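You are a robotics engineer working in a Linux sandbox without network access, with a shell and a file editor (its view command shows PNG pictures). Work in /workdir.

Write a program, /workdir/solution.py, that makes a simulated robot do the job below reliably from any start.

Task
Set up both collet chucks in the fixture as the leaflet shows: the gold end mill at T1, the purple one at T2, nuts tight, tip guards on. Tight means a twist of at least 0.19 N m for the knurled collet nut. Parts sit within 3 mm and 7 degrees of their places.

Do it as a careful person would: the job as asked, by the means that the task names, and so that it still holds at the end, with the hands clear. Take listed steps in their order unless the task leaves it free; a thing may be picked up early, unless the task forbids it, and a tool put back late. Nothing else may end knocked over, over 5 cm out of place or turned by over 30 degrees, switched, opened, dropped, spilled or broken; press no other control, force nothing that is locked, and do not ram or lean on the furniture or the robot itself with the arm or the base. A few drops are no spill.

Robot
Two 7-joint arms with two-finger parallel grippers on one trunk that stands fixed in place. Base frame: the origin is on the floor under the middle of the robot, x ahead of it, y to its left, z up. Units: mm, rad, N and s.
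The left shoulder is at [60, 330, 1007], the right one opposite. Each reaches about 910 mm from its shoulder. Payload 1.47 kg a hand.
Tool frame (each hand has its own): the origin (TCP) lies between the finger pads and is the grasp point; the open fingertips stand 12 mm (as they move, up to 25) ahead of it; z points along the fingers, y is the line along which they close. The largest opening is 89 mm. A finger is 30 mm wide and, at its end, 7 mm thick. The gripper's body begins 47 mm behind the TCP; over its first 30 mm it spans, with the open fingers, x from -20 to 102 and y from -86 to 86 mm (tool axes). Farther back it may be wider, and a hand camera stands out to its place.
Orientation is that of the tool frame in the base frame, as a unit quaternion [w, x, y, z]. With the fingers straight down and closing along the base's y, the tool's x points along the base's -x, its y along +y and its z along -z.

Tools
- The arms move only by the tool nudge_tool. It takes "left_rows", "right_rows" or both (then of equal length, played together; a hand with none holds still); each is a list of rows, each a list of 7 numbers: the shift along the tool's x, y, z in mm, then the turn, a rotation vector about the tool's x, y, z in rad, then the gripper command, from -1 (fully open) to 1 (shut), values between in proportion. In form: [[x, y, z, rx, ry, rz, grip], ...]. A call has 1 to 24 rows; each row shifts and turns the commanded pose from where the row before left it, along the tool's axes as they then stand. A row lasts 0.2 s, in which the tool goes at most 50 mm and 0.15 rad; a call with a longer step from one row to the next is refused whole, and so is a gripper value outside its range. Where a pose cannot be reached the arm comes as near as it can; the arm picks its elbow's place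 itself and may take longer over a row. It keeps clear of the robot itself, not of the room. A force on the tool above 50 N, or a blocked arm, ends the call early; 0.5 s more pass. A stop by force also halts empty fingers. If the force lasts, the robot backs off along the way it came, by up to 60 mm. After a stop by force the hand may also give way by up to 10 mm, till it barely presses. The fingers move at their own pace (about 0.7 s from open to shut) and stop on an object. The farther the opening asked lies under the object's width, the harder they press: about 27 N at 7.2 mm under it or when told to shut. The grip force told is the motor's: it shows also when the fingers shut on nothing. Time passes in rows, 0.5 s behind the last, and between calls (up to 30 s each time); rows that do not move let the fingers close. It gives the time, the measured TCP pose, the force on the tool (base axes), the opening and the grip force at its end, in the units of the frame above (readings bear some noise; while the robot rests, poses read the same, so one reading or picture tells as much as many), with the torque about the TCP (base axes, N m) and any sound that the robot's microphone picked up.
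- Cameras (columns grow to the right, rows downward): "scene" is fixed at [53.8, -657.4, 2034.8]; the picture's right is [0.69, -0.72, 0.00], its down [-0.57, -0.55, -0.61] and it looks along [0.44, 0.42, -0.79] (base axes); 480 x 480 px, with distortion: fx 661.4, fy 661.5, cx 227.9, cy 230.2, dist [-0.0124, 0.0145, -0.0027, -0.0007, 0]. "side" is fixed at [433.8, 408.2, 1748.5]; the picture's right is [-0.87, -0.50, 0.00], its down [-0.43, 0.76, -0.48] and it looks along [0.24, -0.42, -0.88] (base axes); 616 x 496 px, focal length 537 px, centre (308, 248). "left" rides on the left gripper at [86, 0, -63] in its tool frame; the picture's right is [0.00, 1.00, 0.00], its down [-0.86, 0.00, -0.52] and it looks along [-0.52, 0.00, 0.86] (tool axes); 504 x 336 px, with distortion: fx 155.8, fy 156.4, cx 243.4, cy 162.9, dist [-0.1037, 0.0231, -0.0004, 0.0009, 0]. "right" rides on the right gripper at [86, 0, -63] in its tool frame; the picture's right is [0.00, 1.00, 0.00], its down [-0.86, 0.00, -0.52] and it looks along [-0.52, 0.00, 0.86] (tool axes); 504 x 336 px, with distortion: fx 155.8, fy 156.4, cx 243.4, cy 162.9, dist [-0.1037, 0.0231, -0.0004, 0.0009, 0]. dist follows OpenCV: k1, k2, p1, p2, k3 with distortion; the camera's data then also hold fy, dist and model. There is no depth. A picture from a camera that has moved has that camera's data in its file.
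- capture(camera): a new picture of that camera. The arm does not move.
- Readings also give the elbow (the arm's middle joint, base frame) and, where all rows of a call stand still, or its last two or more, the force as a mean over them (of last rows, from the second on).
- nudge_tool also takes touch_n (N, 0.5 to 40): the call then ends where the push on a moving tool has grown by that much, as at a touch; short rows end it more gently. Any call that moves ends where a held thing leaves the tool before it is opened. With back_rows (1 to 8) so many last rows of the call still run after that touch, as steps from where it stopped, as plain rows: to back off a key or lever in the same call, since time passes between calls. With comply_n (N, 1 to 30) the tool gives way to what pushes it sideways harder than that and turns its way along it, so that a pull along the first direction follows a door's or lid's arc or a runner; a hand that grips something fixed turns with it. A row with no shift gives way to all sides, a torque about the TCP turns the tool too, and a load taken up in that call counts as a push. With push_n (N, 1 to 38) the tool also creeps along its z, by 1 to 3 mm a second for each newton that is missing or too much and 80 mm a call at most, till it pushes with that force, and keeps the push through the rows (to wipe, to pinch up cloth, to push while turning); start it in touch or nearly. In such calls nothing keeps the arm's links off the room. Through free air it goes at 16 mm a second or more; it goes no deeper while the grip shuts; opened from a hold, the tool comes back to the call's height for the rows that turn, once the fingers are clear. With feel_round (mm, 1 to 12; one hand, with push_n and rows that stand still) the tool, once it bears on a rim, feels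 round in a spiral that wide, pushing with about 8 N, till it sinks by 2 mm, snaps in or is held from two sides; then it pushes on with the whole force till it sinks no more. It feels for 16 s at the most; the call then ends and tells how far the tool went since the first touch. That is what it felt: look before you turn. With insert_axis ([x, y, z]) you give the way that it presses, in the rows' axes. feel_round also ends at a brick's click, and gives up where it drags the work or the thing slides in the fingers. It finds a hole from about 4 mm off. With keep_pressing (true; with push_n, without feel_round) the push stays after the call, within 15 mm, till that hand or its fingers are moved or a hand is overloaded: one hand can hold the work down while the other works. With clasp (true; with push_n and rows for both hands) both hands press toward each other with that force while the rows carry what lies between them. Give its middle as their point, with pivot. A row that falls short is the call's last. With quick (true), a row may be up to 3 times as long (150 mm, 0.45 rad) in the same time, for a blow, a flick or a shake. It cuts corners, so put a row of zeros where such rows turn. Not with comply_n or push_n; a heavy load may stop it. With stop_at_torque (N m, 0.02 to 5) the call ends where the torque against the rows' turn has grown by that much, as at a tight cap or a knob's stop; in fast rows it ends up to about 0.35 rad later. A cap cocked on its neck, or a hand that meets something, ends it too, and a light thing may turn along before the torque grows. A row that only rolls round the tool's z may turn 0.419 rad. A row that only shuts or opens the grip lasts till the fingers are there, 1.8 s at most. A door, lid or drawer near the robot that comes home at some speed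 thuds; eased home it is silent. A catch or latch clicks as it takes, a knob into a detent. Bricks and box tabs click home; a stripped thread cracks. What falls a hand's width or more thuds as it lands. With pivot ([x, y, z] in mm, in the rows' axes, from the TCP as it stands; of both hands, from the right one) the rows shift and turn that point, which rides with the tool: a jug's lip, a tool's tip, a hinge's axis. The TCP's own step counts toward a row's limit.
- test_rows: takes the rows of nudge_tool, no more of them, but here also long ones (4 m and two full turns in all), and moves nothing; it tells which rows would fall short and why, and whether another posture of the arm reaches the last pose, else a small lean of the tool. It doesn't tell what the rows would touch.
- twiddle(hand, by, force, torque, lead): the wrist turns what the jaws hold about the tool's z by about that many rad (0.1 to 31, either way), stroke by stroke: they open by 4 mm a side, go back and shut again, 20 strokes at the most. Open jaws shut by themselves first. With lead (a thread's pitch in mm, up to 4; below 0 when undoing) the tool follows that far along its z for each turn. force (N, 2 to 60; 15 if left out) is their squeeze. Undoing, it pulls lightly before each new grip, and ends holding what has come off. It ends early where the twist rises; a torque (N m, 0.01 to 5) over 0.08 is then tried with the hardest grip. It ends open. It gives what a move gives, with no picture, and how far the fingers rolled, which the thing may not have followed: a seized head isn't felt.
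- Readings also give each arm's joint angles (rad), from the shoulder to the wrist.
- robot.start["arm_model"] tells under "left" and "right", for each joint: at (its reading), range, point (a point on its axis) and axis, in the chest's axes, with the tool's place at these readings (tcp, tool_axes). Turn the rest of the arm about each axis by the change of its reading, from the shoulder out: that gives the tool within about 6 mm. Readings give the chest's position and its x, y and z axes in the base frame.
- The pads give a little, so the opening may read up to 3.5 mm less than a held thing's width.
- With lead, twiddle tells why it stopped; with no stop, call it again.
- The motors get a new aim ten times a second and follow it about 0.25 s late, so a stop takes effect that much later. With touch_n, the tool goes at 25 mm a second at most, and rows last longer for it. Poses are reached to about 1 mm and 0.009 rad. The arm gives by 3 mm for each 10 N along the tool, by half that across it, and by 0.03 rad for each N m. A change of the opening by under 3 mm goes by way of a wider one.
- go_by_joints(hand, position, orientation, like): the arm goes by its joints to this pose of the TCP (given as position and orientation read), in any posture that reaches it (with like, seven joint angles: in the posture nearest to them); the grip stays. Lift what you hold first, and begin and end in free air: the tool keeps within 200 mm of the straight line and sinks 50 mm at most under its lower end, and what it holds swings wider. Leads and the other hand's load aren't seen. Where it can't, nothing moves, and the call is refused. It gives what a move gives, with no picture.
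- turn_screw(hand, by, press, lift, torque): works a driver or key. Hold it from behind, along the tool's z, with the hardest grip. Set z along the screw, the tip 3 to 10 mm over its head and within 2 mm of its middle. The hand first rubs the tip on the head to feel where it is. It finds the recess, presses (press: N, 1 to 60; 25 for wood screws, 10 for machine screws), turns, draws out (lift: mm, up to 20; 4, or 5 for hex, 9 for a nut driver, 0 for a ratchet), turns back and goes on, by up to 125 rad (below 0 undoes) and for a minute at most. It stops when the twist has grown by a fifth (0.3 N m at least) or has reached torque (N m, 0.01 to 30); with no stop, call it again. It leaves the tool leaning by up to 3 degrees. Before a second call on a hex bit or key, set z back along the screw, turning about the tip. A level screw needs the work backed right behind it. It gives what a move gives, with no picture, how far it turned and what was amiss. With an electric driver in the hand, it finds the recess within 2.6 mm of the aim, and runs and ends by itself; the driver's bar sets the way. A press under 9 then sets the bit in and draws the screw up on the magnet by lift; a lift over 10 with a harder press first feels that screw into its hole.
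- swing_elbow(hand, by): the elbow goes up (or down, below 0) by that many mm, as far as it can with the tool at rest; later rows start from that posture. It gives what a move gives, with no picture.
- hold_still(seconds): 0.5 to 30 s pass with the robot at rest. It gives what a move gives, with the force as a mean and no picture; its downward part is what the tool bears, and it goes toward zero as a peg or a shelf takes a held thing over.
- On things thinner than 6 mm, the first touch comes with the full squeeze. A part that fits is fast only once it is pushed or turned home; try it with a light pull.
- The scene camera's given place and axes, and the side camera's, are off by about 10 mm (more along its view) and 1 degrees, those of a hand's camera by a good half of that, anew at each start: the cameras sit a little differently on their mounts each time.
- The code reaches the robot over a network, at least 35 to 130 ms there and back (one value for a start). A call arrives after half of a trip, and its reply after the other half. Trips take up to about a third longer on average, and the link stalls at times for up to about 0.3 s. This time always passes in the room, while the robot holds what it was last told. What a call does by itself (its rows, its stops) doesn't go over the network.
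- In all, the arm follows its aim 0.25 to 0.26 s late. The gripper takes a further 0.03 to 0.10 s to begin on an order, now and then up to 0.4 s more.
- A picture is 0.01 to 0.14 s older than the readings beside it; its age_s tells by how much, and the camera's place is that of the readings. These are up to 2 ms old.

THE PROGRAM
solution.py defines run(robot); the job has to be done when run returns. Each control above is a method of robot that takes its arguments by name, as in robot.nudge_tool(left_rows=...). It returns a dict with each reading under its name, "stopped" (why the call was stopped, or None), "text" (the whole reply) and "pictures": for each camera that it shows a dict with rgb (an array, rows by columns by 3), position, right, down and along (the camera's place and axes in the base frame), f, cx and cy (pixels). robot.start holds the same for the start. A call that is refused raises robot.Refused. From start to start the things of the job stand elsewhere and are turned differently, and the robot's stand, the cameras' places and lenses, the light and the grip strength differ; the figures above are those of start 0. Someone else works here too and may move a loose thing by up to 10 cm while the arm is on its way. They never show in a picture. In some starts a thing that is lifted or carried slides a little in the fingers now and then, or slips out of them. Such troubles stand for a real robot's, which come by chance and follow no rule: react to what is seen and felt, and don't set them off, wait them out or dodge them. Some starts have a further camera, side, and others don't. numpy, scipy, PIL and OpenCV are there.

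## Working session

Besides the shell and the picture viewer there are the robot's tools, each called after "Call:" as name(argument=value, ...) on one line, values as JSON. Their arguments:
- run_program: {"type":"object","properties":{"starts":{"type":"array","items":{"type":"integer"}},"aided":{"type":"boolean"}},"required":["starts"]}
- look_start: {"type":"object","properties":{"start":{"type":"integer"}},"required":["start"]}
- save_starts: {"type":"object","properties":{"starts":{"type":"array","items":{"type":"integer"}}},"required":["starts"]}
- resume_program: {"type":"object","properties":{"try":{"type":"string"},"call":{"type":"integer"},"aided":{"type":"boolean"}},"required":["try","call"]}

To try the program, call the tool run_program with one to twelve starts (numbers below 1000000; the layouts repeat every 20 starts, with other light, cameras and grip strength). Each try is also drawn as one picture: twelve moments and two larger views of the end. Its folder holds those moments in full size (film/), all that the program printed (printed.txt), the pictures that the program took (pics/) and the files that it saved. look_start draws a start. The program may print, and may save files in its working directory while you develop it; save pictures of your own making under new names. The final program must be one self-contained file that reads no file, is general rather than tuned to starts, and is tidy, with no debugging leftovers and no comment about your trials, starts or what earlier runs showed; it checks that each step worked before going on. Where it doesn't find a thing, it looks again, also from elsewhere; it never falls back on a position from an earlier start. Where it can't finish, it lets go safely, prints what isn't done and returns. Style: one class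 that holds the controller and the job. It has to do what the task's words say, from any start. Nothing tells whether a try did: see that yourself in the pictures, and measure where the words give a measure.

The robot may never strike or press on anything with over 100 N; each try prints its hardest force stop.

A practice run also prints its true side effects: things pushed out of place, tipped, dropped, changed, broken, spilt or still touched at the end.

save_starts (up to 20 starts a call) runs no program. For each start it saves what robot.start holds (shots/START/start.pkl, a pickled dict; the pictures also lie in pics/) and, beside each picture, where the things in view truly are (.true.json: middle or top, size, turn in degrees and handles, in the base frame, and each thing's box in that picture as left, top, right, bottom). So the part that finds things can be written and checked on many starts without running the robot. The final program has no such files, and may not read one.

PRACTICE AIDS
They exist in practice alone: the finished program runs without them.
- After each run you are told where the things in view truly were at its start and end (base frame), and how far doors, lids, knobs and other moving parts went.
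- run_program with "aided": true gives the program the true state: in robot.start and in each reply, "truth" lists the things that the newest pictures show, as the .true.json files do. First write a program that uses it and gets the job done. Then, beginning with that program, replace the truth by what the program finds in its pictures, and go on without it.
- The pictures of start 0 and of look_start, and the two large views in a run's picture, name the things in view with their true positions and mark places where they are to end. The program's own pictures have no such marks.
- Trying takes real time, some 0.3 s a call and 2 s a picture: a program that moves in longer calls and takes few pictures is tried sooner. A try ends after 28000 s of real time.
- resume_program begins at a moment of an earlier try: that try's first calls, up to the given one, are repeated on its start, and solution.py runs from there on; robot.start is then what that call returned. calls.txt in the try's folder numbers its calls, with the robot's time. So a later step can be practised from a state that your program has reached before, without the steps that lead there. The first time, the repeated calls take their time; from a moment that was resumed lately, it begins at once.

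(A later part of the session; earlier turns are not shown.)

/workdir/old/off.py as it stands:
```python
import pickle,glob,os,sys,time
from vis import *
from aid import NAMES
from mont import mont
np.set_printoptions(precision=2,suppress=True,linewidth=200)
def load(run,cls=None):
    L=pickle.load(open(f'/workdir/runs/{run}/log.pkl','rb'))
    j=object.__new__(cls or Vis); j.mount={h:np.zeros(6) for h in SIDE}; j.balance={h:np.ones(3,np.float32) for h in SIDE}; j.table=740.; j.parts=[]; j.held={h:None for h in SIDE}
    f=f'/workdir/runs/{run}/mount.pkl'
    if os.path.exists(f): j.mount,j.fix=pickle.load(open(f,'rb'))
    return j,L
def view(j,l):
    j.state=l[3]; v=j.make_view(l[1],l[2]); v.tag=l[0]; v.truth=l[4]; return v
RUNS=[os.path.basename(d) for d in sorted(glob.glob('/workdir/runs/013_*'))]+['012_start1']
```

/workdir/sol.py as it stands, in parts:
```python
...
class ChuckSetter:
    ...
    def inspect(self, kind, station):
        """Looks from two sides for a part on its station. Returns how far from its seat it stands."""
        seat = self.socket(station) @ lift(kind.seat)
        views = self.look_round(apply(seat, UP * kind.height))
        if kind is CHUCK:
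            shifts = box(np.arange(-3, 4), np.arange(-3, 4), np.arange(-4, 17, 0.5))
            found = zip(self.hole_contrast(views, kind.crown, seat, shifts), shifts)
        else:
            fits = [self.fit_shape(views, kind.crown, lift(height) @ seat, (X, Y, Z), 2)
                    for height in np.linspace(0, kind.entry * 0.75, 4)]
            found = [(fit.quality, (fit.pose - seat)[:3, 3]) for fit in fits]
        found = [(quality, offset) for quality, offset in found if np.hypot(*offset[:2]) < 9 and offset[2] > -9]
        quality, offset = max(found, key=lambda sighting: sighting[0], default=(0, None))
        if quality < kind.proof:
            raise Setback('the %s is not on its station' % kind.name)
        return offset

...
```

View /workdir/v/a1.png

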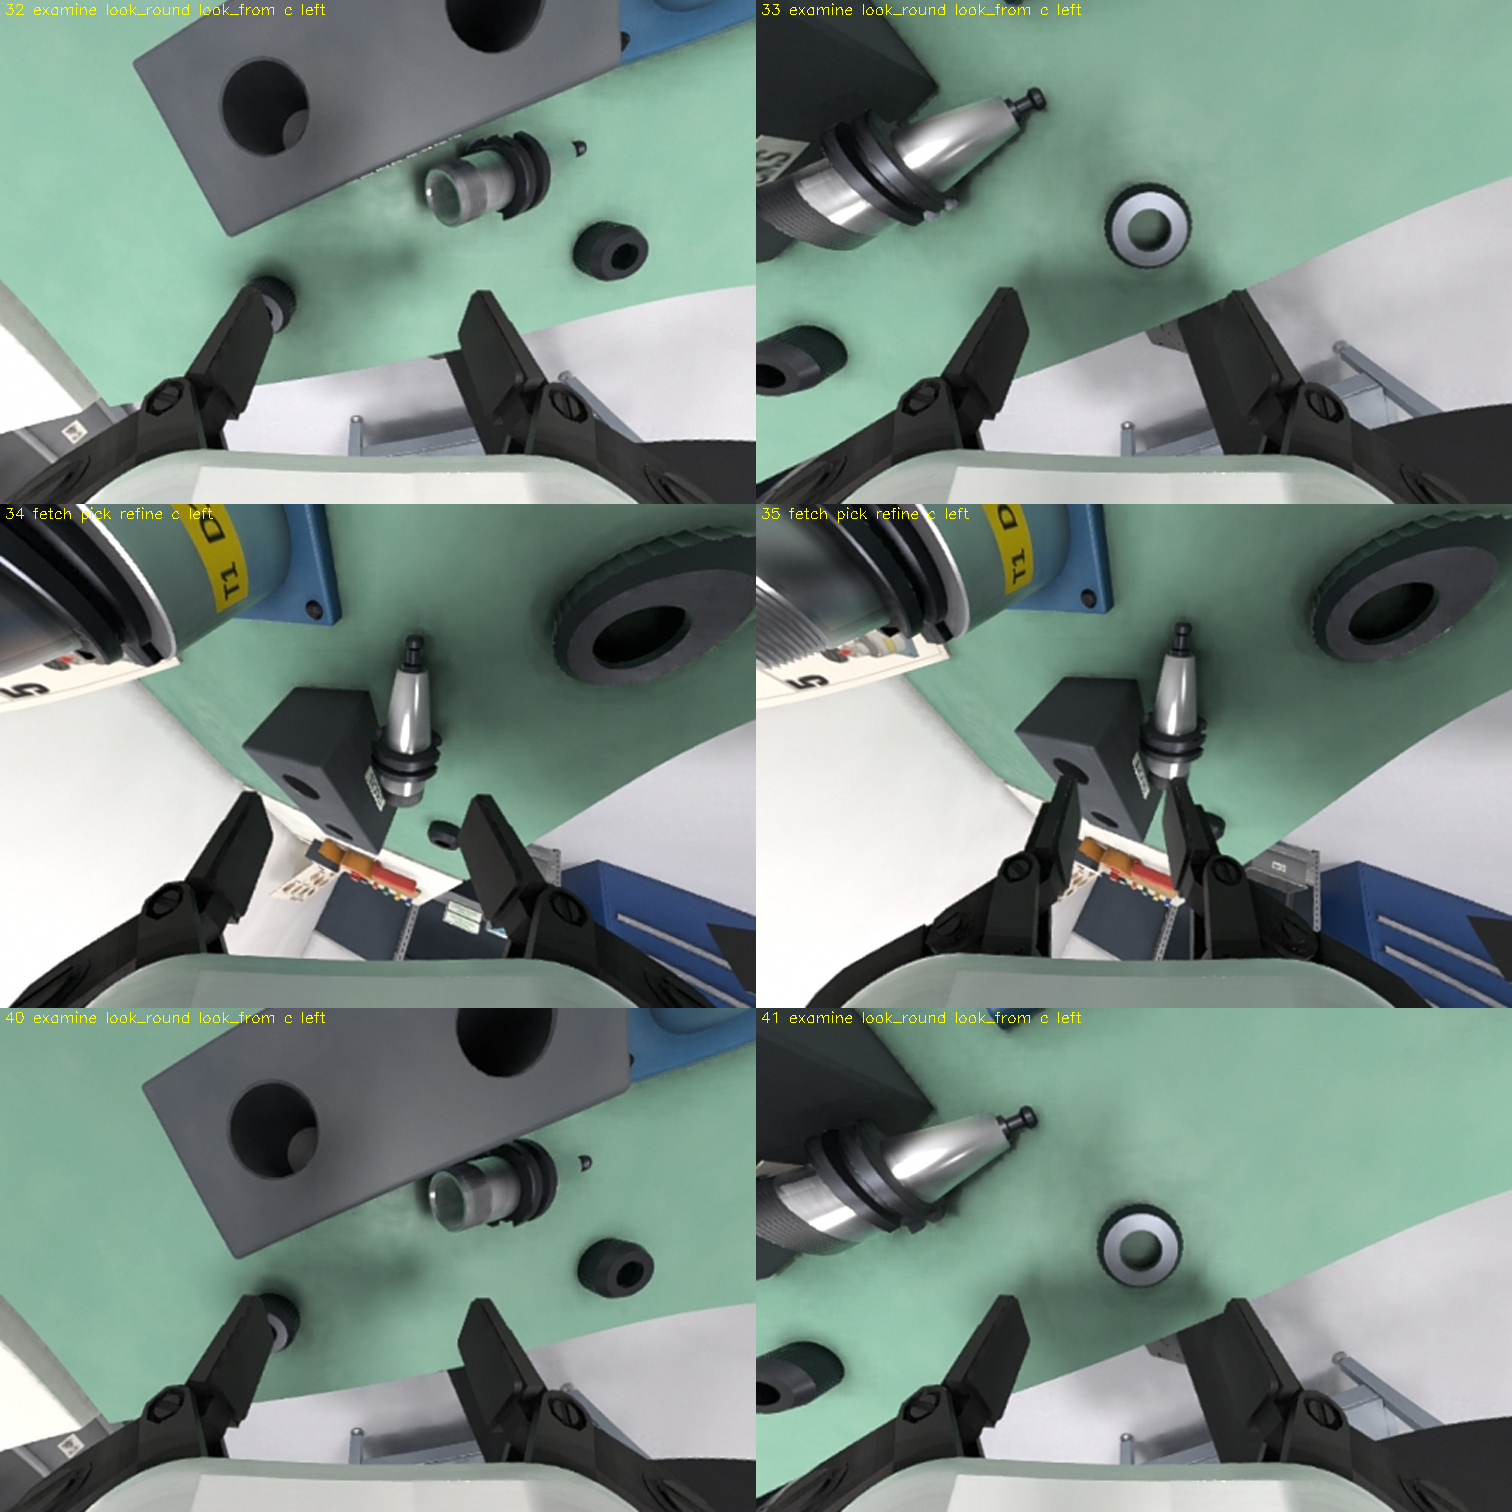

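View /workdir/v/a.png

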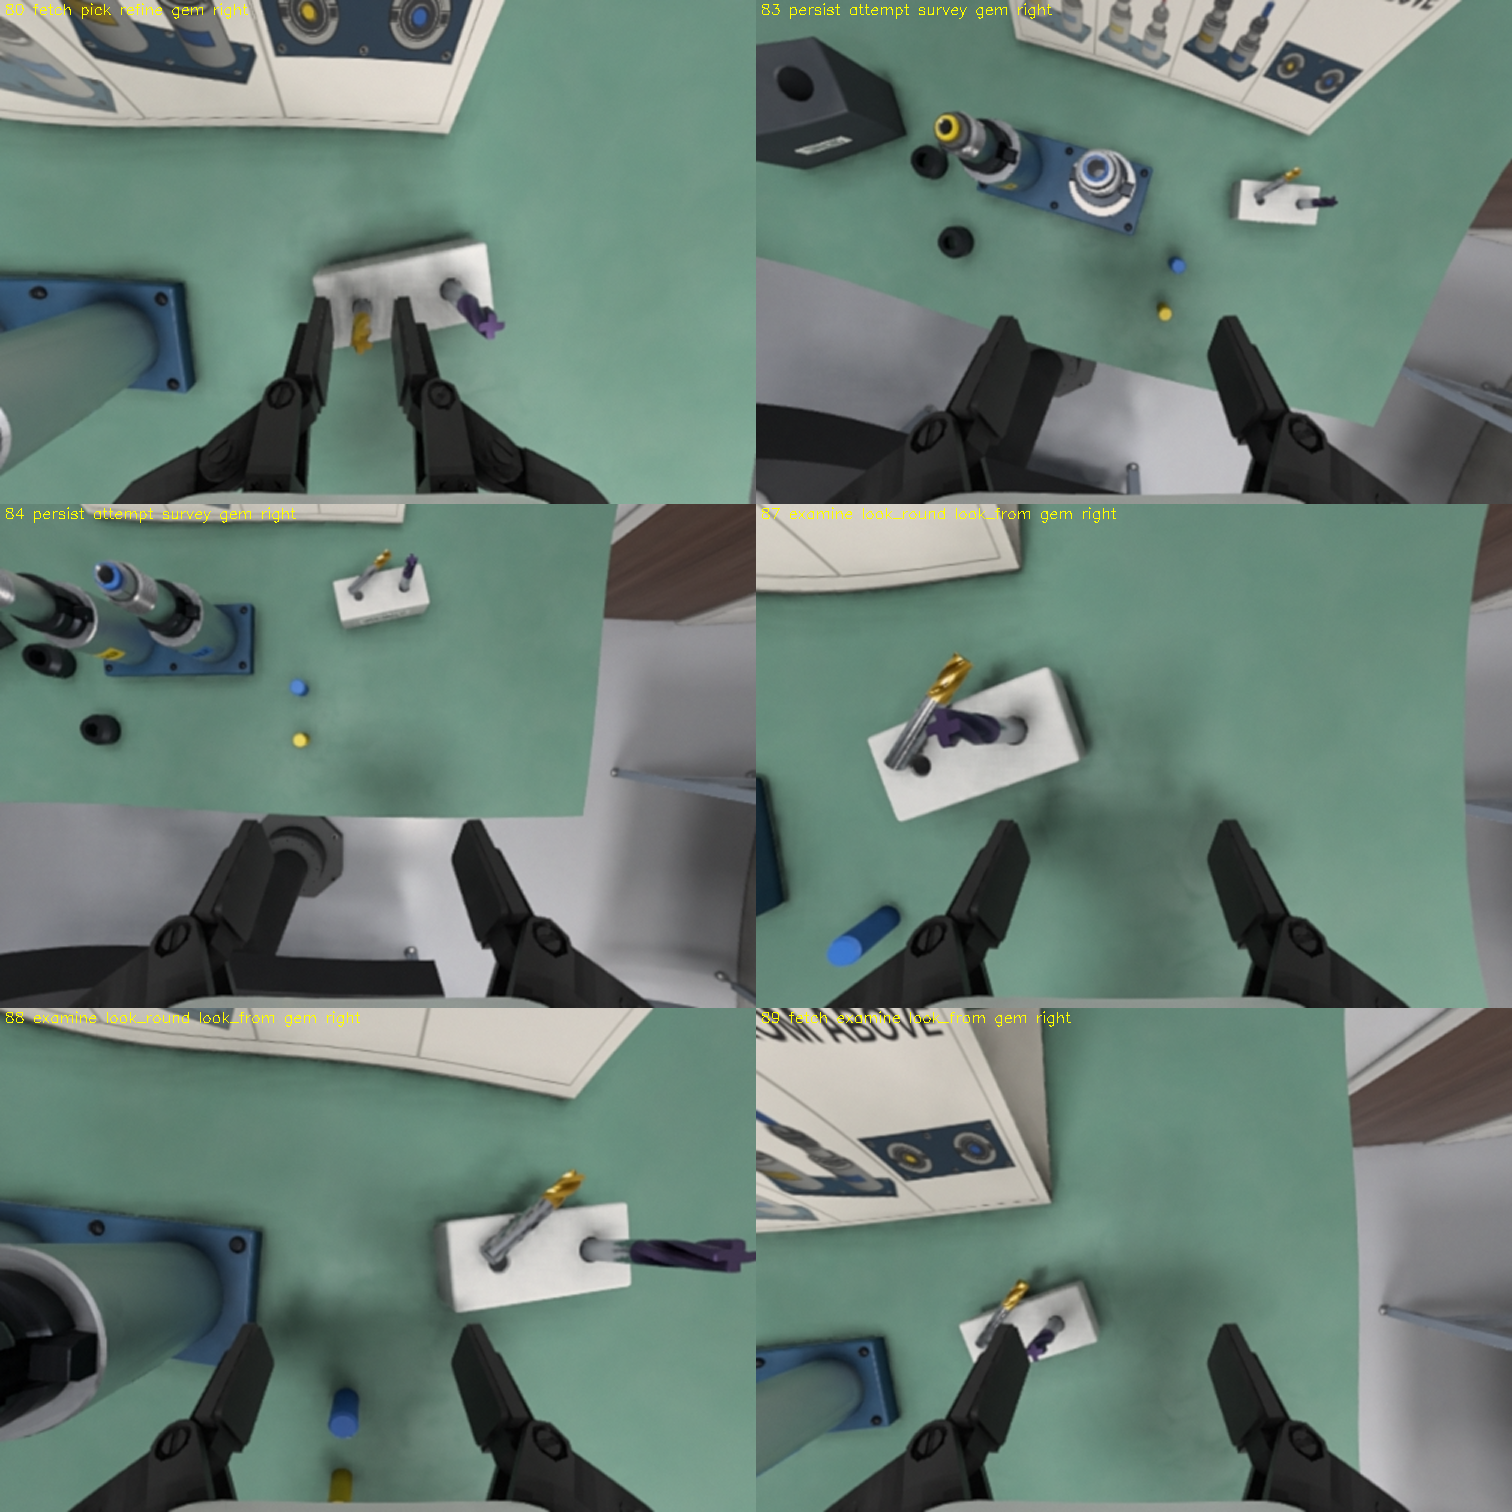

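```bash
cd /workdir; for f in runs/027_*/dev.txt runs/033_*/dev.txt runs/042_*/dev.txt; do awk -v f=$(basename $(dirname $f)) '/^STEP/{st=$2" "$3" "$4} /SETBACK/{ if ($0 ~ /left the tool|slipped out/) {slip=1; printf "%s %s | %s | ", f, st, substr($0,11,40)} else if ($0 !~ /not on its station/) {print "      ",f,st,substr($0,1,90)} } /release foot/{if(slip) printf "%s ", substr($0,10,30)} /inspect/{ if (slip) {i=index($0,"seat"); print substr($0,i,70); slip=0}}' $f; done | awk '!seen[$0]++' | cut -c1-200
```

```text
       027_start14 key_in 1 t   SETBACK the chuck did not drop onto its keys t 187.6 call 106 [ 0.6  0.3 -0.2  2.   0.1 
027_start15 fit n 1 | stopped in row 11 (right hand): the held |  foot [ 657.6 -132.9  942.1] g seat err [144.9  52.2 129.4] tilt 180 yaw 83
       027_start15 fit n 1   SETBACK the fingers missed the nut t 441.1 call 295 [ 0.   0.6  0.5  1.8 -0.6  1.  -0.6]
       027_start15 tighten 0 t  tw-0.03 tw0.02 tw0.03 tw-0.01 tw0.00 tw-0.01 tw-0.00 tw-0.02 tw0.03 tw0.02 tw-0.03 tw-0.0
       027_start15 tighten 0 t  tw-0.02 tw0.01 tw-0.01 tw0.02 tw0.00 tw0.01 tw0.02 tw-0.01 tw0.01 tw-0.00 tw0.01 tw0.04 t
       027_start15 tighten 0 t  tw0.00 tw-0.02 tw0.01 tw0.00 tw-0.03 tw-0.03 tw0.00 tw-0.02 tw-0.05 tw-0.01 tw-0.04 tw-0.
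       027_start15 tighten 0 t  tw-0.02 tw0.00 tw-0.02 tw0.02 tw-0.00 tw-0.02 tw-0.06 tw0.03 tw0.02 tw0.02 tw-0.02 tw0.03
       027_start15 tighten 0 t  tw-0.00 tw-0.02 tw-0.02 tw-0.02 tw-0.01 tw0.03 tw0.02 tw-0.02 tw0.01 tw0.00 tw-0.02 tw0.0
       027_start15 tighten 0 t  tw-0.01 tw-0.01 tw0.02 tw0.02 tw0.02 tw0.04 tw0.03 tw0.03 tw0.01 tw0.00 tw0.00 tw0.00 tw-
       027_start15 tighten 0 t  tw0.03 tw0.00 tw0.07 tw-0.03 tw0.02 tw-0.02 tw-0.01 tw0.01 tw-0.02 tw-0.03 tw0.01 tw0.03 
       027_start15 tighten 0 t  tw0.01 tw0.01 tw-0.00 tw-0.03 tw0.02 tw0.02 tw0.01 tw-0.02 tw-0.02 tw-0.02 tw0.01 tw-0.03
       027_start15 tighten 0 t  tw0.02 tw-0.02 tw-0.03 tw-0.00 tw-0.00 tw0.00 tw-0.01 tw-0.01 tw0.03 tw-0.02 tw0.03 tw-0.
       027_start15 tighten 0 t  tw0.01 tw0.01 tw-0.03 tw0.00 tw0.02 tw0.01 tw0.02 tw0.02 tw0.04 tw-0.03 tw0.04 tw0.02 tw0
027_start16 fit pem 1 | stopped in row 8 (right hand): the held  |  foot [ 708.3 -267.2  788.9] g seat err [-56.5 243.9 103.8] tilt 0 yaw 146
027_start16 fit btg 1 | stopped in row 13 (right hand): the held |  foot [ 711.9 -119.6  944.2] g seat err [119.5  57.9 163.8] tilt 90 yaw -11
027_start16 fit btg 1 | the blue tip guard slipped out of the fi |  foot [ 724.3 -114.8  945.3] g seat err [ 874.5 1136.9  903.8] tilt 90 yaw -157
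       027_start16 fit btg 1   SETBACK no blue tip guard was found t 939.1 call 557 [ 0.  -0.1  0.3  2.3 -0.4  0.6  0.8
       027_start16 fit btg 1   SETBACK no blue tip guard was found t 956.0 call 569 [-0.1 -0.1  0.2  2.3 -0.4  0.6  0.8
       027_start16 fit btg 1   SETBACK no blue tip guard was found t 971.4 call 581 [ 0.1 -0.1  0.1  2.4  0.   0.5 -0. 
       027_start16 fit btg 1   SETBACK no blue tip guard was found t 987.0 call 593 [ 0.  -0.1 -0.2  2.2  0.5  0.7 -1.2
       027_start16 fit btg 1   SETBACK no blue tip guard was found t 1004.3 call 605 [ 0.1 -0.  -0.1  2.2  0.5  0.8 -1.
       027_start16 fit btg 1   SETBACK no blue tip guard was found t 1018.9 call 617 [ 0.  -0.2  0.   2.4 -0.   0.5  0.
       027_start16 fit btg 1   SETBACK no blue tip guard was found t 1033.8 call 629 [ 0.1 -0.1  0.2  2.3 -0.2  0.5  0.
       027_start16 fit btg 1   SETBACK no blue tip guard was found t 1050.2 call 641 [-0.1 -0.2  0.1  2.4 -0.2  0.5  0.
       027_start17 fit btg 1   SETBACK the blue tip guard is no longer where it was t 790.0 call 434 [ 0.5  0.4 -0.2  2
027_start22 fit bc 1 | the blue collet slipped out of the finge |  foot [ 604.2 -153.7  758.3] g seat err [120.9  39.8 109.5] tilt 0 yaw 111
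       027_start22 fit n 1   SETBACK the nut is no longer where it was t 414.7 call 281 [ 0.4  0.6  0.2  1.7 -0.5  0.
027_start23 fit n 1 | stopped in row 14 (right hand): the held |  foot [ 722.9 -115.4  939. ] g seat err [ 204.3 -337.9  129.5] tilt 0 yaw 73
       027_start23 fit n 0   SETBACK no nut was found t 571.9 call 356 [ 0.6  0.3 -0.1  2.   0.   0.5  0. ] 88.8
       027_start23 fit n 0   SETBACK no nut was found t 584.7 call 368 [ 0.1 -0.1  0.1  2.4  0.   0.5 -0. ] 88.7
       027_start23 fit n 0   SETBACK the nut is no longer where it was t 611.9 call 386 [-0.1  0.7 -0.1  1.8  0.3  0.
       027_start23 fit n 0   SETBACK no nut was found t 626.4 call 398 [-0.1 -0.1  0.2  2.3 -0.4  0.6  0.8] 88.8
       027_start23 fit n 0   SETBACK no nut was found t 642.7 call 410 [ 0.1 -0.1  0.1  2.4  0.1  0.5 -0. ] 88.7
       027_start23 fit n 0   SETBACK no nut was found t 658.4 call 422 [ 0.1 -0.1 -0.2  2.2  0.5  0.7 -1.2] 88.8
       027_start23 fit n 0   SETBACK no nut was found t 675.3 call 434 [ 0.1 -0.  -0.1  2.2  0.5  0.7 -1.2] 88.7
       027_start23 fit n 0   SETBACK no nut was found t 690.5 call 446 [-0.  -0.2  0.   2.4  0.   0.4 -0. ] 88.8
       027_start23 fit n 0   SETBACK no nut was found t 705.5 call 458 [ 0.1 -0.1  0.2  2.3 -0.2  0.5  0.5] 88.7
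       027_start23 fit n 0   SETBACK no nut was found t 721.0 call 470 [-0.1 -0.2  0.1  2.4 -0.2  0.5  0.5] 88.8
027_start24 fit bc 1 | stopped in row 7 (right hand): the held  |  foot [ 618.4 -146.9  896. ] g seat err [144.3  30.9 114.3] tilt 90 yaw 70
027_start24 fit gem 0 | stopped in row 8 (right hand): the held  |  foot [ 685.8 -221.8  785.7] g seat err [  6.2 286.9 137.3] tilt 90 yaw 27
027_start26 fit c 0 | the chuck slipped out of the fingers t 1 |  foot [722.8   5.5 806.5] gap  seat err [ 0.7  0.7 -7.4] tilt 0 yaw -33
027_start26 fit yc 0 | stopped in row 3 (right hand): the held  |  foot [615.8 -50.9 805.6] gap  seat err [108.5  55.3 109.5] tilt 0 yaw 100
027_start26 fit bc 1 | stopped in row 9 (right hand): the held  |  foot [ 666.1 -132.2  895.4] g seat err [109.8  29.3 109.5] tilt 0 yaw 133
       033_start27 key_in 0 t   SETBACK the chuck did not drop onto its keys t 188.1 call 106 [ 0.5  0.4  0.1  1.9 -0.1 
       033_start27 fit n 1   SETBACK the nut is no longer where it was t 445.8 call 279 [ 0.5  0.5  0.2  2.1 -0.3  0.
       033_start28 key_in 0 t   SETBACK the chuck did not drop onto its keys t 184.2 call 104 [ 0.5  0.4  0.1  1.9 -0.1 
       033_start29 key_in 0 t   SETBACK the chuck did not drop onto its keys t 138.6 call 90 [ 0.4  0.4  0.2  1.9 -0.2  
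       033_start30 fit yc 0   SETBACK the yellow collet is no longer where it was t 226.9 call 145 [ 0.6  0.4 -0.3  2.
       033_start31 key_in 0 t   SETBACK the chuck did not drop onto its keys t 180.9 call 104 [ 0.4  0.4  0.2  1.9 -0.2 
033_start31 fit bc 1 | stopped in row 11 (right hand): the held |  foot [ 711.4 -120.7  895.7] g seat err [ 93.8  19.6 114.5] tilt 90 yaw 132
033_start31 fit bc 1 | stopped in row 11 (right hand): the held |  foot [ 575.1 -166.7  772.8] g seat err [173.8  74.6 114.5] tilt 90 yaw 30
033_start31 fit bc 1 | stopped in row 8 (right hand): the held  |  foot [ 577.7 -162.6  937.2] g seat err [129.8  41.6 109.5] tilt 0 yaw -15
033_start31 fit pem 1 | stopped in row 7 (right hand): the held  |  foot [ 666.2 -307.1  787.6] g seat err [ 20.8 284.6 104. ] tilt 0 yaw 143
       033_start32 key_in 0 t   SETBACK the chuck did not drop onto its keys t 180.8 call 104 [ 0.5  0.4  0.1  1.9 -0.1 
       033_start33 key_in 0 t   SETBACK the chuck did not drop onto its keys t 142.8 call 90 [ 0.4  0.4  0.2  1.9 -0.3  
       033_start35 fit yc 0   SETBACK the yellow collet is no longer where it was t 213.7 call 141 [ 0.6  0.2 -0.3  2.
       033_start36 key_in 1 t   SETBACK the chuck did not drop onto its keys t 226.3 call 136 [ 0.9  0.4 -0.4  2.   0.3 
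       033_start36 fit n 1   SETBACK the nut is no longer where it was t 411.2 call 268 [ 0.4  0.6  0.2  1.8 -0.3  0.
033_start36 fit btg 1 | the blue tip guard slipped out of the fi |  foot [ 604.1 -153.5  758.3] g seat err [ 99.5  57.7 160.9] tilt 0 yaw 62
033_start37 fit c 0 | stopped in row 8 (left hand): the held t |  foot [656.9 117.5 834.7] gap  seat err [   2.5 -192.7    9.6] tilt 0 yaw -1
033_start37 fit bc 1 | stopped in row 11 (right hand): the held |  foot [ 705.4 -123.   897.1] g seat err [ 200.5 -127.7  114.5] tilt 90 yaw 154
033_start37 fit n 0 | stopped in row 6 (left hand): the held t |  foot [608.5  59.8 756.3] gap  seat err [ -0.5 120.3   4.6] tilt 0 yaw 119
042_start65 fit btg 1 | stopped in row 8 (right hand): the held  |  foot [ 606.2 -153.4  930. ] g seat err [152.1  37.8 163.8] tilt 89 yaw 104
042_start66 fit c 0 | stopped in row 7 (left hand): the held t |  foot [721.9   4.6 855.5] gap  seat err [  94.3 -110.2   54.5] tilt 73 yaw 2
       042_start66 fit c 1   SETBACK stopped in row 14 (left hand): the force on the tool changed by as much as was a
       042_start66 fit c 1   SETBACK there is no way to grasp the chuck t 228.8 call 157 [ 0.4  0.4  0.1  2.2 -0.2  0
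       042_start66 fit c 1   SETBACK there is no way to grasp the chuck t 309.9 call 203 [ 0.4  0.4  0.1  2.2 -0.2  0
       042_start66 fit c 1   SETBACK there is no way to grasp the chuck t 390.9 call 249 [ 0.4  0.4  0.1  2.2 -0.2  0
       042_start66 fit c 1   SETBACK there is no way to grasp the chuck t 417.8 call 267 [ 0.4  0.4  0.1  2.2 -0.2  0
       042_start66 fit c 1   SETBACK there is no way to grasp the chuck t 502.7 call 313 [ 0.4  0.4  0.1  2.2 -0.2  0
       042_start66 fit c 1   SETBACK there is no way to grasp the chuck t 586.0 call 360 [ 0.4  0.4  0.1  2.2 -0.2  0
       042_start66 fit c 1   SETBACK there is no way to grasp the chuck t 612.0 call 378 [ 0.4  0.4  0.1  2.2 -0.2  0
       042_start66 fit c 1   SETBACK there is no way to grasp the chuck t 695.2 call 424 [ 0.4  0.4  0.1  2.2 -0.2  0
       042_start66 fit c 1   SETBACK there is no way to grasp the chuck t 772.6 call 470 [ 0.4  0.4  0.1  2.2 -0.2  0
042_start66 fit ytg 0 | the yellow tip guard slipped out of the  |  foot [611.3 -50.8 754.7] gap  seat err [ 94.1  80.  158. ] tilt 90 yaw 138
       042_start68 key_in 0 t   SETBACK the chuck did not drop onto its keys t 260.8 call 152 [ 0.5  0.4  0.1  1.9 -0.1 
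       042_start69 fit n 1   SETBACK the nut is no longer where it was t 363.9 call 244 [ 0.7  0.2 -0.7  2.7 -0.5 -0.
042_start70 fit bc 1 | stopped in row 11 (right hand): the held |  foot [ 604.1 -154.1  757.7] g seat err [131.2  66.8 114.4] tilt 90 yaw 49
042_start70 fit bc 1 | stopped in row 17 (right hand): the held |  foot [ 572.9 -176.1  769.6] g seat err [135.2  75.8 114.4] tilt 90 yaw -4
042_start70 fit bc 1 | stopped in row 8 (right hand): the held  |  foot [ 583.7 -159.9  939.5] g seat err [129.2   3.8 114.4] tilt 90 yaw -3
042_start71 fit gem 0 | stopped in row 10 (right hand): the held |  foot [696.5  -8.9 908.1] gap  seat err [109.5   9.4 137.4] tilt 90 yaw 175
042_start71 fit gem 0 | stopped in row 9 (right hand): the held  |  foot [580.4 -64.7 772.3] gap  seat err [110.5  25.4 137.4] tilt 90 yaw 172
042_start71 fit n 1 | stopped in row 14 (right hand): the held |  foot [ 723.5 -116.8  939.3] g seat err [112.5  13.4 129.4] tilt 180 yaw 117
042_start71 fit n 1 | the nut slipped out of the fingers t 612 |  foot [ 591.2 -156.5  775.4] g seat err [ 72.5  14.4 129.4] tilt 180 yaw -76
042_start71 fit n 1 | stopped in row 16 (left hand): the held  |  foot [560.5  33.6 779. ] gap   foot [549.9  15.  762.4] gap  042_start71 fit n 1 | stopped in row 11 (right hand): the held |  foot [ 
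       042_start74 fit n 0   SETBACK the nut is no longer where it was t 570.4 call 344 [ 0.3  0.2  0.2  2.4 -0.1  0.
042_start75 fit c 0 | stopped in row 8 (left hand): the held t |  foot [666.  160.8 834.5] gap  seat err [  20.7 -229.1    9.5] tilt 0 yaw 13
042_start75 fit yc 0 | the yellow collet slipped out of the fin |  foot [723.9   4.5 898.6] gap  seat err [ 88.3 -96.5 114.3] tilt 90 yaw 16
042_start75 fit bc 1 | stopped in row 10 (right hand): the held |  foot [ 722.9 -117.2  897. ] g seat err [ 77.5  24.5 109.3] tilt 0 yaw 76
042_start76 fit c 1 | stopped in row 7 (left hand): the held t |  foot [672.4 239.9 836. ] gap  seat err [   0.6 -119.1   -0.8] tilt 0 yaw -89
042_start76 fit c 1 | stopped in row 7 (left hand): the held t |  foot [ 718.3 -110.4  852.9] g seat err [ 90.6 -61.1  17.2] tilt 0 yaw -18
042_start76 fit gem 0 | stopped in row 8 (right hand): the held  |  foot [ 719.9 -227.2  828.2] g seat err [-69.8 321.9 107.6] tilt 90 yaw 47
       042_start76 fit gem 0   SETBACK there is no way to grasp the gold end mill t 503.3 call 334 [-0.1  0.7 -0.1  1.5
       042_start76 fit gem 0   SETBACK the gold end mill is no longer where it was t 574.9 call 376 [ 0.3  0.2  0.1  2.
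       042_start76 fit gem 0   SETBACK the gold end mill is no longer where it was t 636.7 call 414 [ 0.3  0.2  0.1  2.
       042_start76 fit gem 0   SETBACK there is no way to grasp the gold end mill t 665.0 call 434 [-0.1  0.7 -0.1  1.6
       042_start76 fit gem 0   SETBACK the gold end mill is no longer where it was t 729.7 call 472 [ 0.3  0.2  0.1  2.
       042_start76 fit gem 0   SETBACK there is no way to grasp the gold end mill t 791.8 call 512 [-0.1  0.7 -0.   1.5
       042_start76 fit gem 0   SETBACK there is no way to grasp the gold end mill t 820.4 call 532 [-0.   0.7 -0.1  1.5
       042_start76 fit gem 0   SETBACK there is no way to grasp the gold end mill t 884.2 call 572 [ 0.   0.9 -0.   1.3
       042_start76 fit gem 0   SETBACK the gold end mill is no longer where it was t 944.8 call 610 [ 0.3  0.2  0.1  2.
```

```bash
cd /workdir; for d in runs/038_* runs/041_*; do echo "$d: $(grep 'not on its' $d/printed.txt | sed 's/ is not on its station//; s/the //' | tr '\n' ',')"; done; grep -h "Not done" runs/038_*/printed.txt
```

```text
runs/038_start41: nut,
runs/038_start42: 
runs/038_start43: 
runs/038_start44: 
runs/038_start45: yellow collet,gold end mill,
runs/038_start46: 
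runs/038_start47: 
runs/038_start48: 
runs/038_start49: chuck,yellow collet,
runs/038_start50: yellow collet,blue collet,
runs/038_start51: purple end mill,
runs/038_start52: gold end mill,yellow tip guard,
runs/041_start43: 
runs/041_start53: 
runs/041_start54: blue collet,gold end mill,nut,
runs/041_start55: 
runs/041_start56: 
runs/041_start57: 
runs/041_start58: yellow collet,
runs/041_start59: blue collet,
runs/041_start60: yellow collet,yellow tip guard,
runs/041_start61: nut,nut,nut,
runs/041_start62: nut,blue tip guard,
runs/041_start64: 
Not done: T1 yellow collet, T2 blue collet, T1 gold end mill, T2 purple end mill, T2 nut, T2 nut tight, T1 nut, T1 nut tight, T1 yellow tip guard, T2 blue tip guard
Not done: T1 yellow collet, T1 gold end mill, T1 nut, T1 nut tight, T1 yellow tip guard
```

```bash
cd /workdir; sed -n '/STEP key_in  0/,/STEP fit c 1/p' runs/042_start68/dev.txt | cut -c1-200; grep -h "SETBACK" runs/042_*/dev.txt | grep -v "left the tool\|not on its\|slipped\|no way\|gold end" | cut -c1-200; cat t24.py; ls *.py; sed -n '/STEP fit c 1/,/STEP key_in  1/p' runs/042_start76/dev.txt | cut -c1-200
```

```text
STEP key_in  0 t 119.7 call 75
    miss [ 1.4  0.7 -5.  -0.2  0.  -0.2] rows 2 call 93 [ 43.  47. -17.  73. -13.  44.  60.] []
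    miss [ 2.4  2.1 -4.4 -0.5  0.6 -0.6] rows 7 call 94 [ 40.  44. -14.  78. -14.  37.  50.] []
    miss [ 3.1  1.8 -4.1 -0.5  0.1 -0.4] rows 7 call 95 [ 35.  42.  -9.  82. -13.  32.  39.] []
    miss [ 3.5  1.  -3.6 -0.7  0.8 -0.2] rows 7 call 96 [ 30.  40.  -3.  85. -12.  28.  26.] []
    miss [ 2.5  1.2 -4.2 -0.1  0.8 -0.6] rows 7 call 97 [ 23.  39.   4.  87. -11.  26.  13.] []
    miss [ 3.6  1.1 -3.7  0.2  1.1 -0.6] rows 7 call 98 [17. 40. 11. 87. -9. 25. -0.] []
    miss [ 3.5  0.8 -3.8  0.6  0.9 -0.3] rows 7 call 99 [ 10.  41.  19.  86.  -7.  27. -14.] []
    miss [ 3.6  0.9 -3.7  0.8  0.7 -0.5] rows 7 call 100 [  5.  44.  25.  83.  -6.  31. -26.] []
    miss [ 3.6  0.8 -3.6  0.6  0.8 -0.3] rows 7 call 101 [  1.  47.  31.  79.  -5.  36. -39.] []
    miss [ 3.6  0.2 -3.6  1.1  0.8 -0.3] rows 7 call 102 [ -1.  50.  34.  74.  -6.  43. -50.] []
    miss [ 3.6  0.3 -3.5  1.1  0.8 -0.3] rows 1 call 103 [ -1.  50.  34.  74.  -6.  43. -50.] []
    miss [ 1.6  0.7 -5.   0.   0.6 -0.1] rows 2 call 106 [ 43.  47. -18.  72. -13.  45.  60.] []
    miss [ 2.1  0.9 -4.7  0.6  0.5 -0.4] rows 7 call 107 [ 40.  44. -14.  78. -14.  38.  50.] []
    miss [ 3.   1.2 -4.3  0.7  0.6 -0.6] rows 7 call 108 [ 36.  42. -10.  82. -14.  33.  39.] []
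    miss [ 3.7  1.1 -3.7  0.8  0.1 -0.1] rows 7 call 109 [ 30.  41.  -4.  84. -12.  29.  27.] []
    miss [ 3.4  0.9 -3.9  1.   0.6 -0.4] rows 7 call 110 [ 24.  40.   3.  86. -11.  26.  14.] []
    miss [ 3.9  0.7 -3.9  0.8  0.3  0. ] rows 7 call 111 [17. 40. 10. 86. -9. 27. -0.] []
    miss [ 4.   0.6 -3.8  0.6  0.3  0.1] rows 7 call 112 [ 11.  42.  18.  85.  -7.  28. -14.] []
    miss [ 4.1  0.3 -3.8  1.2  0.  -0.2] rows 7 call 113 [  6.  44.  24.  83.  -6.  32. -27.] []
    miss [ 4.2 -0.2 -3.9  1.1  0.7 -0.3] rows 7 call 114 [  1.  47.  30.  79.  -5.  36. -39.] []
    miss [ 4.3 -0.2 -3.8  1.2 -0.3 -0.5] rows 7 call 115 [ -1.  50.  33.  73.  -5.  43. -49.] []
    miss [ 4.2 -0.1 -3.7  1.2 -0.3 -0.5] rows 1 call 116 [ -1.  50.  33.  73.  -5.  43. -49.] []
    miss [ 2.9  0.5 -3.7  0.5  1.5 -0.9] rows 7 call 120 [ 41.  44. -15.  78. -14.  37.  51.] []
    miss [ 3.8 -0.1 -3.2  0.4  0.7 -0.8] rows 7 call 121 [ 36.  42. -10.  82. -13.  32.  39.] []
    miss [ 3.9  0.  -3.4  0.4  0.9 -0.9] rows 7 call 122 [ 31.  40.  -4.  85. -12.  28.  27.] []
    miss [ 3.9 -0.3 -3.2  1.1  1.  -1.1] rows 7 call 123 [ 25.  40.   2.  86. -10.  26.  14.] []
    miss [ 4.1 -0.5 -3.3  0.8  1.1 -0.6] rows 7 call 124 [18. 40. 10. 87. -8. 25. -0.] []
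    miss [ 5.1 -1.3 -2.7  1.3  0.8 -0.6] rows 7 call 125 [ 11.  42.  17.  85.  -7.  28. -14.] []
    miss [ 4.5 -1.2 -2.8  1.3  0.4 -0.9] rows 7 call 126 [  6.  44.  24.  83.  -6.  31. -26.] []
    miss [ 4.4 -1.5 -2.5  1.3  0.4 -0.4] rows 7 call 127 [  2.  47.  29.  79.  -5.  36. -39.] []
    miss [ 4.4 -1.8 -2.7  1.7  0.1 -1.2] rows 7 call 128 [ -0.  50.  33.  73.  -5.  43. -49.] []
    miss [ 4.4 -1.8 -2.6  1.4  0.  -1.2] rows 1 call 129 [ -1.  50.  33.  73.  -5.  43. -49.] []
    miss [-1.4  5.3 -1.3 -0.2  0.9 -0.2] rows 14 call 130 [ 44.  48. -18.  72. -12.  45.  60.] []
    miss [ 3.3  0.4 -3.8  0.6  0.4 -0.6] rows 2 call 132 [ 44.  48. -19.  71. -12.  45.  60.] []
    miss [ 5.4 -0.2 -2.4  0.7  0.7 -0.9] rows 7 call 133 [ 41.  45. -15.  77. -13.  38.  50.] []
    miss [ 4.9 -0.2 -2.6  0.9  0.7 -1.2] rows 7 call 134 [ 37.  42. -11.  81. -13.  32.  39.] []
    miss [ 5.3 -0.8 -2.6  1.   0.5 -1.1] rows 7 call 135 [ 31.  41.  -5.  84. -12.  29.  27.] []
    miss [ 5.9 -1.9 -2.3  0.2  0.6 -1.2] rows 7 call 136 [ 24.  40.   3.  85. -10.  26.  13.] []
    miss [ 5.3 -1.8 -2.5  0.7  0.9 -1.2] rows 7 call 137 [18. 40. 10. 86. -8. 26. -0.] []
    miss [ 5.4 -2.6 -2.4  0.8  0.5 -0.6] rows 7 call 138 [ 11.  42.  17.  85.  -6.  28. -14.] []
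    miss [ 4.9 -2.7 -2.3  0.5  0.9 -0.7] rows 7 call 139 [  5.  44.  24.  82.  -5.  31. -27.] []
    miss [ 4.8 -3.5 -2.5  0.9  0.5 -1.3] rows 7 call 140 [  2.  47.  29.  78.  -4.  36. -39.] []
    miss [ 4.6 -3.5 -2.4  0.7  0.4 -0.6] rows 7 call 141 [ -1.  51.  33.  72.  -5.  43. -50.] []
    miss [ 4.6 -3.5 -2.5  0.7  0.4 -0.6] rows 1 call 142 [ -1.  51.  33.  72.  -5.  43. -50.] []
    miss [-0.3  6.8  0.  -0.8 -0.3  0.1] rows 13 call 143 [ 43.  48. -18.  70. -11.  45.  59.] []
  inspect #23 c q 0.97 off [-1.   0.   5.5] seat err [ 0.3  0.4 -7.6] tilt 0 yaw -27
  SETBACK the chuck did not drop onto its keys t 260.8 call 152 [ 0.5  0.4  0.1  1.9 -0.1  0.4  0.1] 88.9
stock #27/4 leafl 2/-0 chuck 1/-1 end m 2/-1 c 1.6 q0.71 gem 0.7 q0.89 pem 1.4 q0.56 n 1.2 q0.58 n 1.3 q0.47 btg 0.6 q0.68 bc 0.6 q0.32 ytg 1.0 q0.77 yc 1.0 q0.29
  turn10 -10 dz -3.0  tq -0.16 F [ 3.4 -0.8  0.4] call 177
    miss [ 3.  -0.1 -6.  -0.2  0.2  0.3] rows 4 call 179 [ -6.  49.  40.  84. -37.  32.   5.] []
  touch over end [-0.1  0.2  6.7] None F [0.1 3.3 9.1] gap 34.6 call 179
  inspect #29 c q 0.98 off [ 1.  0. -3.] seat err [-0.7 -0.6 -0.6] tilt 0 yaw -88
STEP fit c 1 t 314.3 call 187
  SETBACK stopped in row 14 (left hand): the force on the tool changed by as much as was asked; the commanded pose now lies on the row's line, as far along as the tool got t 200.0 call 139 [ 0.5  0.6 
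  SETBACK the chuck did not drop onto its keys t 260.8 call 152 [ 0.5  0.4  0.1  1.9 -0.1  0.4  0.1] 88.9
  SETBACK the nut is no longer where it was t 363.9 call 244 [ 0.7  0.2 -0.7  2.7 -0.5 -0.4  0.5] 88.9
  SETBACK the nut is no longer where it was t 570.4 call 344 [ 0.3  0.2  0.2  2.4 -0.1  0.4  0.2] 88.7
from off import *
j,L=load(sys.argv[1]); k=int(sys.argv[2]); V=[view(j,l) for l in L[k:k+4]]
print([l[0] for l in L[k:k+4]])
lo=j.leftovers; acc=j.accept
def l2(v):
    p=lo(v); print('left',np.round(p)); return p
def a2(S,q):
    for x in sorted(S,key=lambda x:-x.score)[:14]:
        if x.support=='table': print('   ',x.kind.name,posture(x),j.middle(x).round(),'s%.0f a%.0f q%.2f'%(x.score,x.area,x.quality))
    r=acc(S,q); print('  ->',[(p.kind.name,j.middle(p).round()[:2]) for p in j.loose if p.support=='table']); return r
j.leftovers=l2; j.accept=a2
j.take_stock(V); print(stock_errors(j,L[k:k+4]))
aid.py
brief.py
core.py
cover.py
crop.py
dev.py
dev_solution.py
e1.py
e2.py
e3.py
e4.py
e5.py
e6.py
ed.py
fitlib.py
geo.py
harness.py
ik.py
keystat.py
mont.py
off.py
sheet.py
sol.py
solution.py
t1.py
t10.py
t11.py
t12.py
t13.py
t14.py
t15.py
t16.py
t17.py
t18.py
t19.py
t2.py
t20.py
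t21.py
t22.py
t23.py
t24.py
t3.py
t4.py
t5.py
t6.py
t7.py
t8.py
t9.py
vis.py
STEP fit c 1 t 173.8 call 109
  plan [686.8 312.7 806.6] left cost 4.2 az -2->-34 tilt 32->32 roll 0  call 110
  refine #23 q0.53 a928 err [ 0.6  1.  -0.4] tilt 0 yaw 4
  refine #24 q0.53 a1000 err [ 0.6  1.  -0.4] tilt 0 yaw 4
  refine #25 q0.51 a2196 err [ 0.1  1.5 -0.4] tilt 0 yaw 4
  SETBACK stopped in row 7 (left hand): the held thing left the tool; the commanded pose is now the measured one t 186.1 call 119 [ 0.1  0.2  0.1  2.1 -0.   0.3  0. ] 0.2
  release foot [672.4 239.9 836. ] gap 0.2
    miss [-0.  -5.3  0.6  0.   0.   0. ] rows 1 call 120 [  5.  11.   3. 119.  -2.  18.   1.] []
    miss [-0.1 -5.1  0.2  0.   0.   0. ] rows 3 call 121 [  5.  10.   3. 118.  -2.  21.   1.] []
  inspect #28 c q 0.2 off None seat err [   0.6 -119.1   -0.8] tilt 0 yaw -89
  SETBACK the chuck is not on its station t 194.6 call 126 [ 0.5  0.6  0.2  1.6 -0.2  0.4  0.2] 88.6
stock #32/4 leafl 4/0 chuck 4/-1 end m 4/0 c 0.6 q0.62 gem 0.7 q0.89 pem 0.6 q0.53 n 2.3 q0.63 n 2.3 q0.61 btg 0.7 q0.68 bc 0.9 q0.30 ytg 0.2 q0.71 yc 0.6 q0.25
  plan [686.7 313.7 806.6] left cost 4.2 az -1->-34 tilt 32->32 roll 0  call 141
  refine #32 q0.55 a927 err [ 0.7  0.7 -0.4] tilt 0 yaw 16
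  refine #33 q0.54 a994 err [ 0.7  0.9 -0.4] tilt 0 yaw 16
  refine #34 q0.51 a2186 err [ 0.2  1.2 -0.4] tilt 0 yaw 16
    ['heard: thud']
  SETBACK stopped in row 7 (left hand): the held thing left the tool; the commanded pose is now the measured one t 230.7 call 151 [ 0.5  0.8  0.2  1.1 -0.2  0.7  0.1] 0.1
  release foot [ 718.3 -110.4  852.9] gap 0.1
  inspect #37 c q 0.19 off None seat err [ 90.6 -61.1  17.2] tilt 0 yaw -18
  SETBACK the chuck is not on its station t 238.4 call 158 [ 0.5  0.6  0.2  1.6 -0.3  0.4  0.2] 88.6
stock #41/4 leafl 4/0 chuck 3/-0 end m 2/0 gem 0.8 q0.85 pem 1.0 q0.50 c 0.6 q0.51 n 2.7 q0.67 n 2.3 q0.61 btg 0.3 q0.67 ytg 0.6 q0.67 bc 1.2 q0.32 yc 1.0 q0.25
stock #55/18 leafl 5/0 chuck 4/0 end m 1/0 pem 0.7 q0.74 gem 1.0 q1.01 c 1.4 q0.51 n 1.6 q0.65 n 1.8 q0.62 btg 0.4 q0.76 bc 1.0 q0.42 yc 1.2 q0.48 ytg 0.6 q0.77
  examine #57 up q0.47 err [-0.4 -2.  -0.4] tilt 0 yaw -18
  plan [632.6 -55.  798.6] right cost 0.0 az 26->18 tilt 24->24 roll 0  call 207
  refine #57 q0.58 a1674 err [-0.7 -1.5 -0.4] tilt 0 yaw -18
  refine #58 q0.58 a1826 err [-1.9 -1.5 -0.4] tilt 0 yaw -18
  refine #59 q0.58 a3900 err [-0.9 -1.5 -0.4] tilt 0 yaw -18
  touch over end [-0.5  0.4 15.1] stopped in row 16 (right hand) F [-0.6  0.2 -1.8] gap 33.4 call 220
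  release foot [ 724.2 -114.5  764.7] gap 33.4
  inspect #62 c q 1.0 off [ 0.  -1.   5.5] seat err [-0.9 -1.1 -7.4] tilt 0 yaw -27
STEP key_in  1 t 358.9 call 227
```

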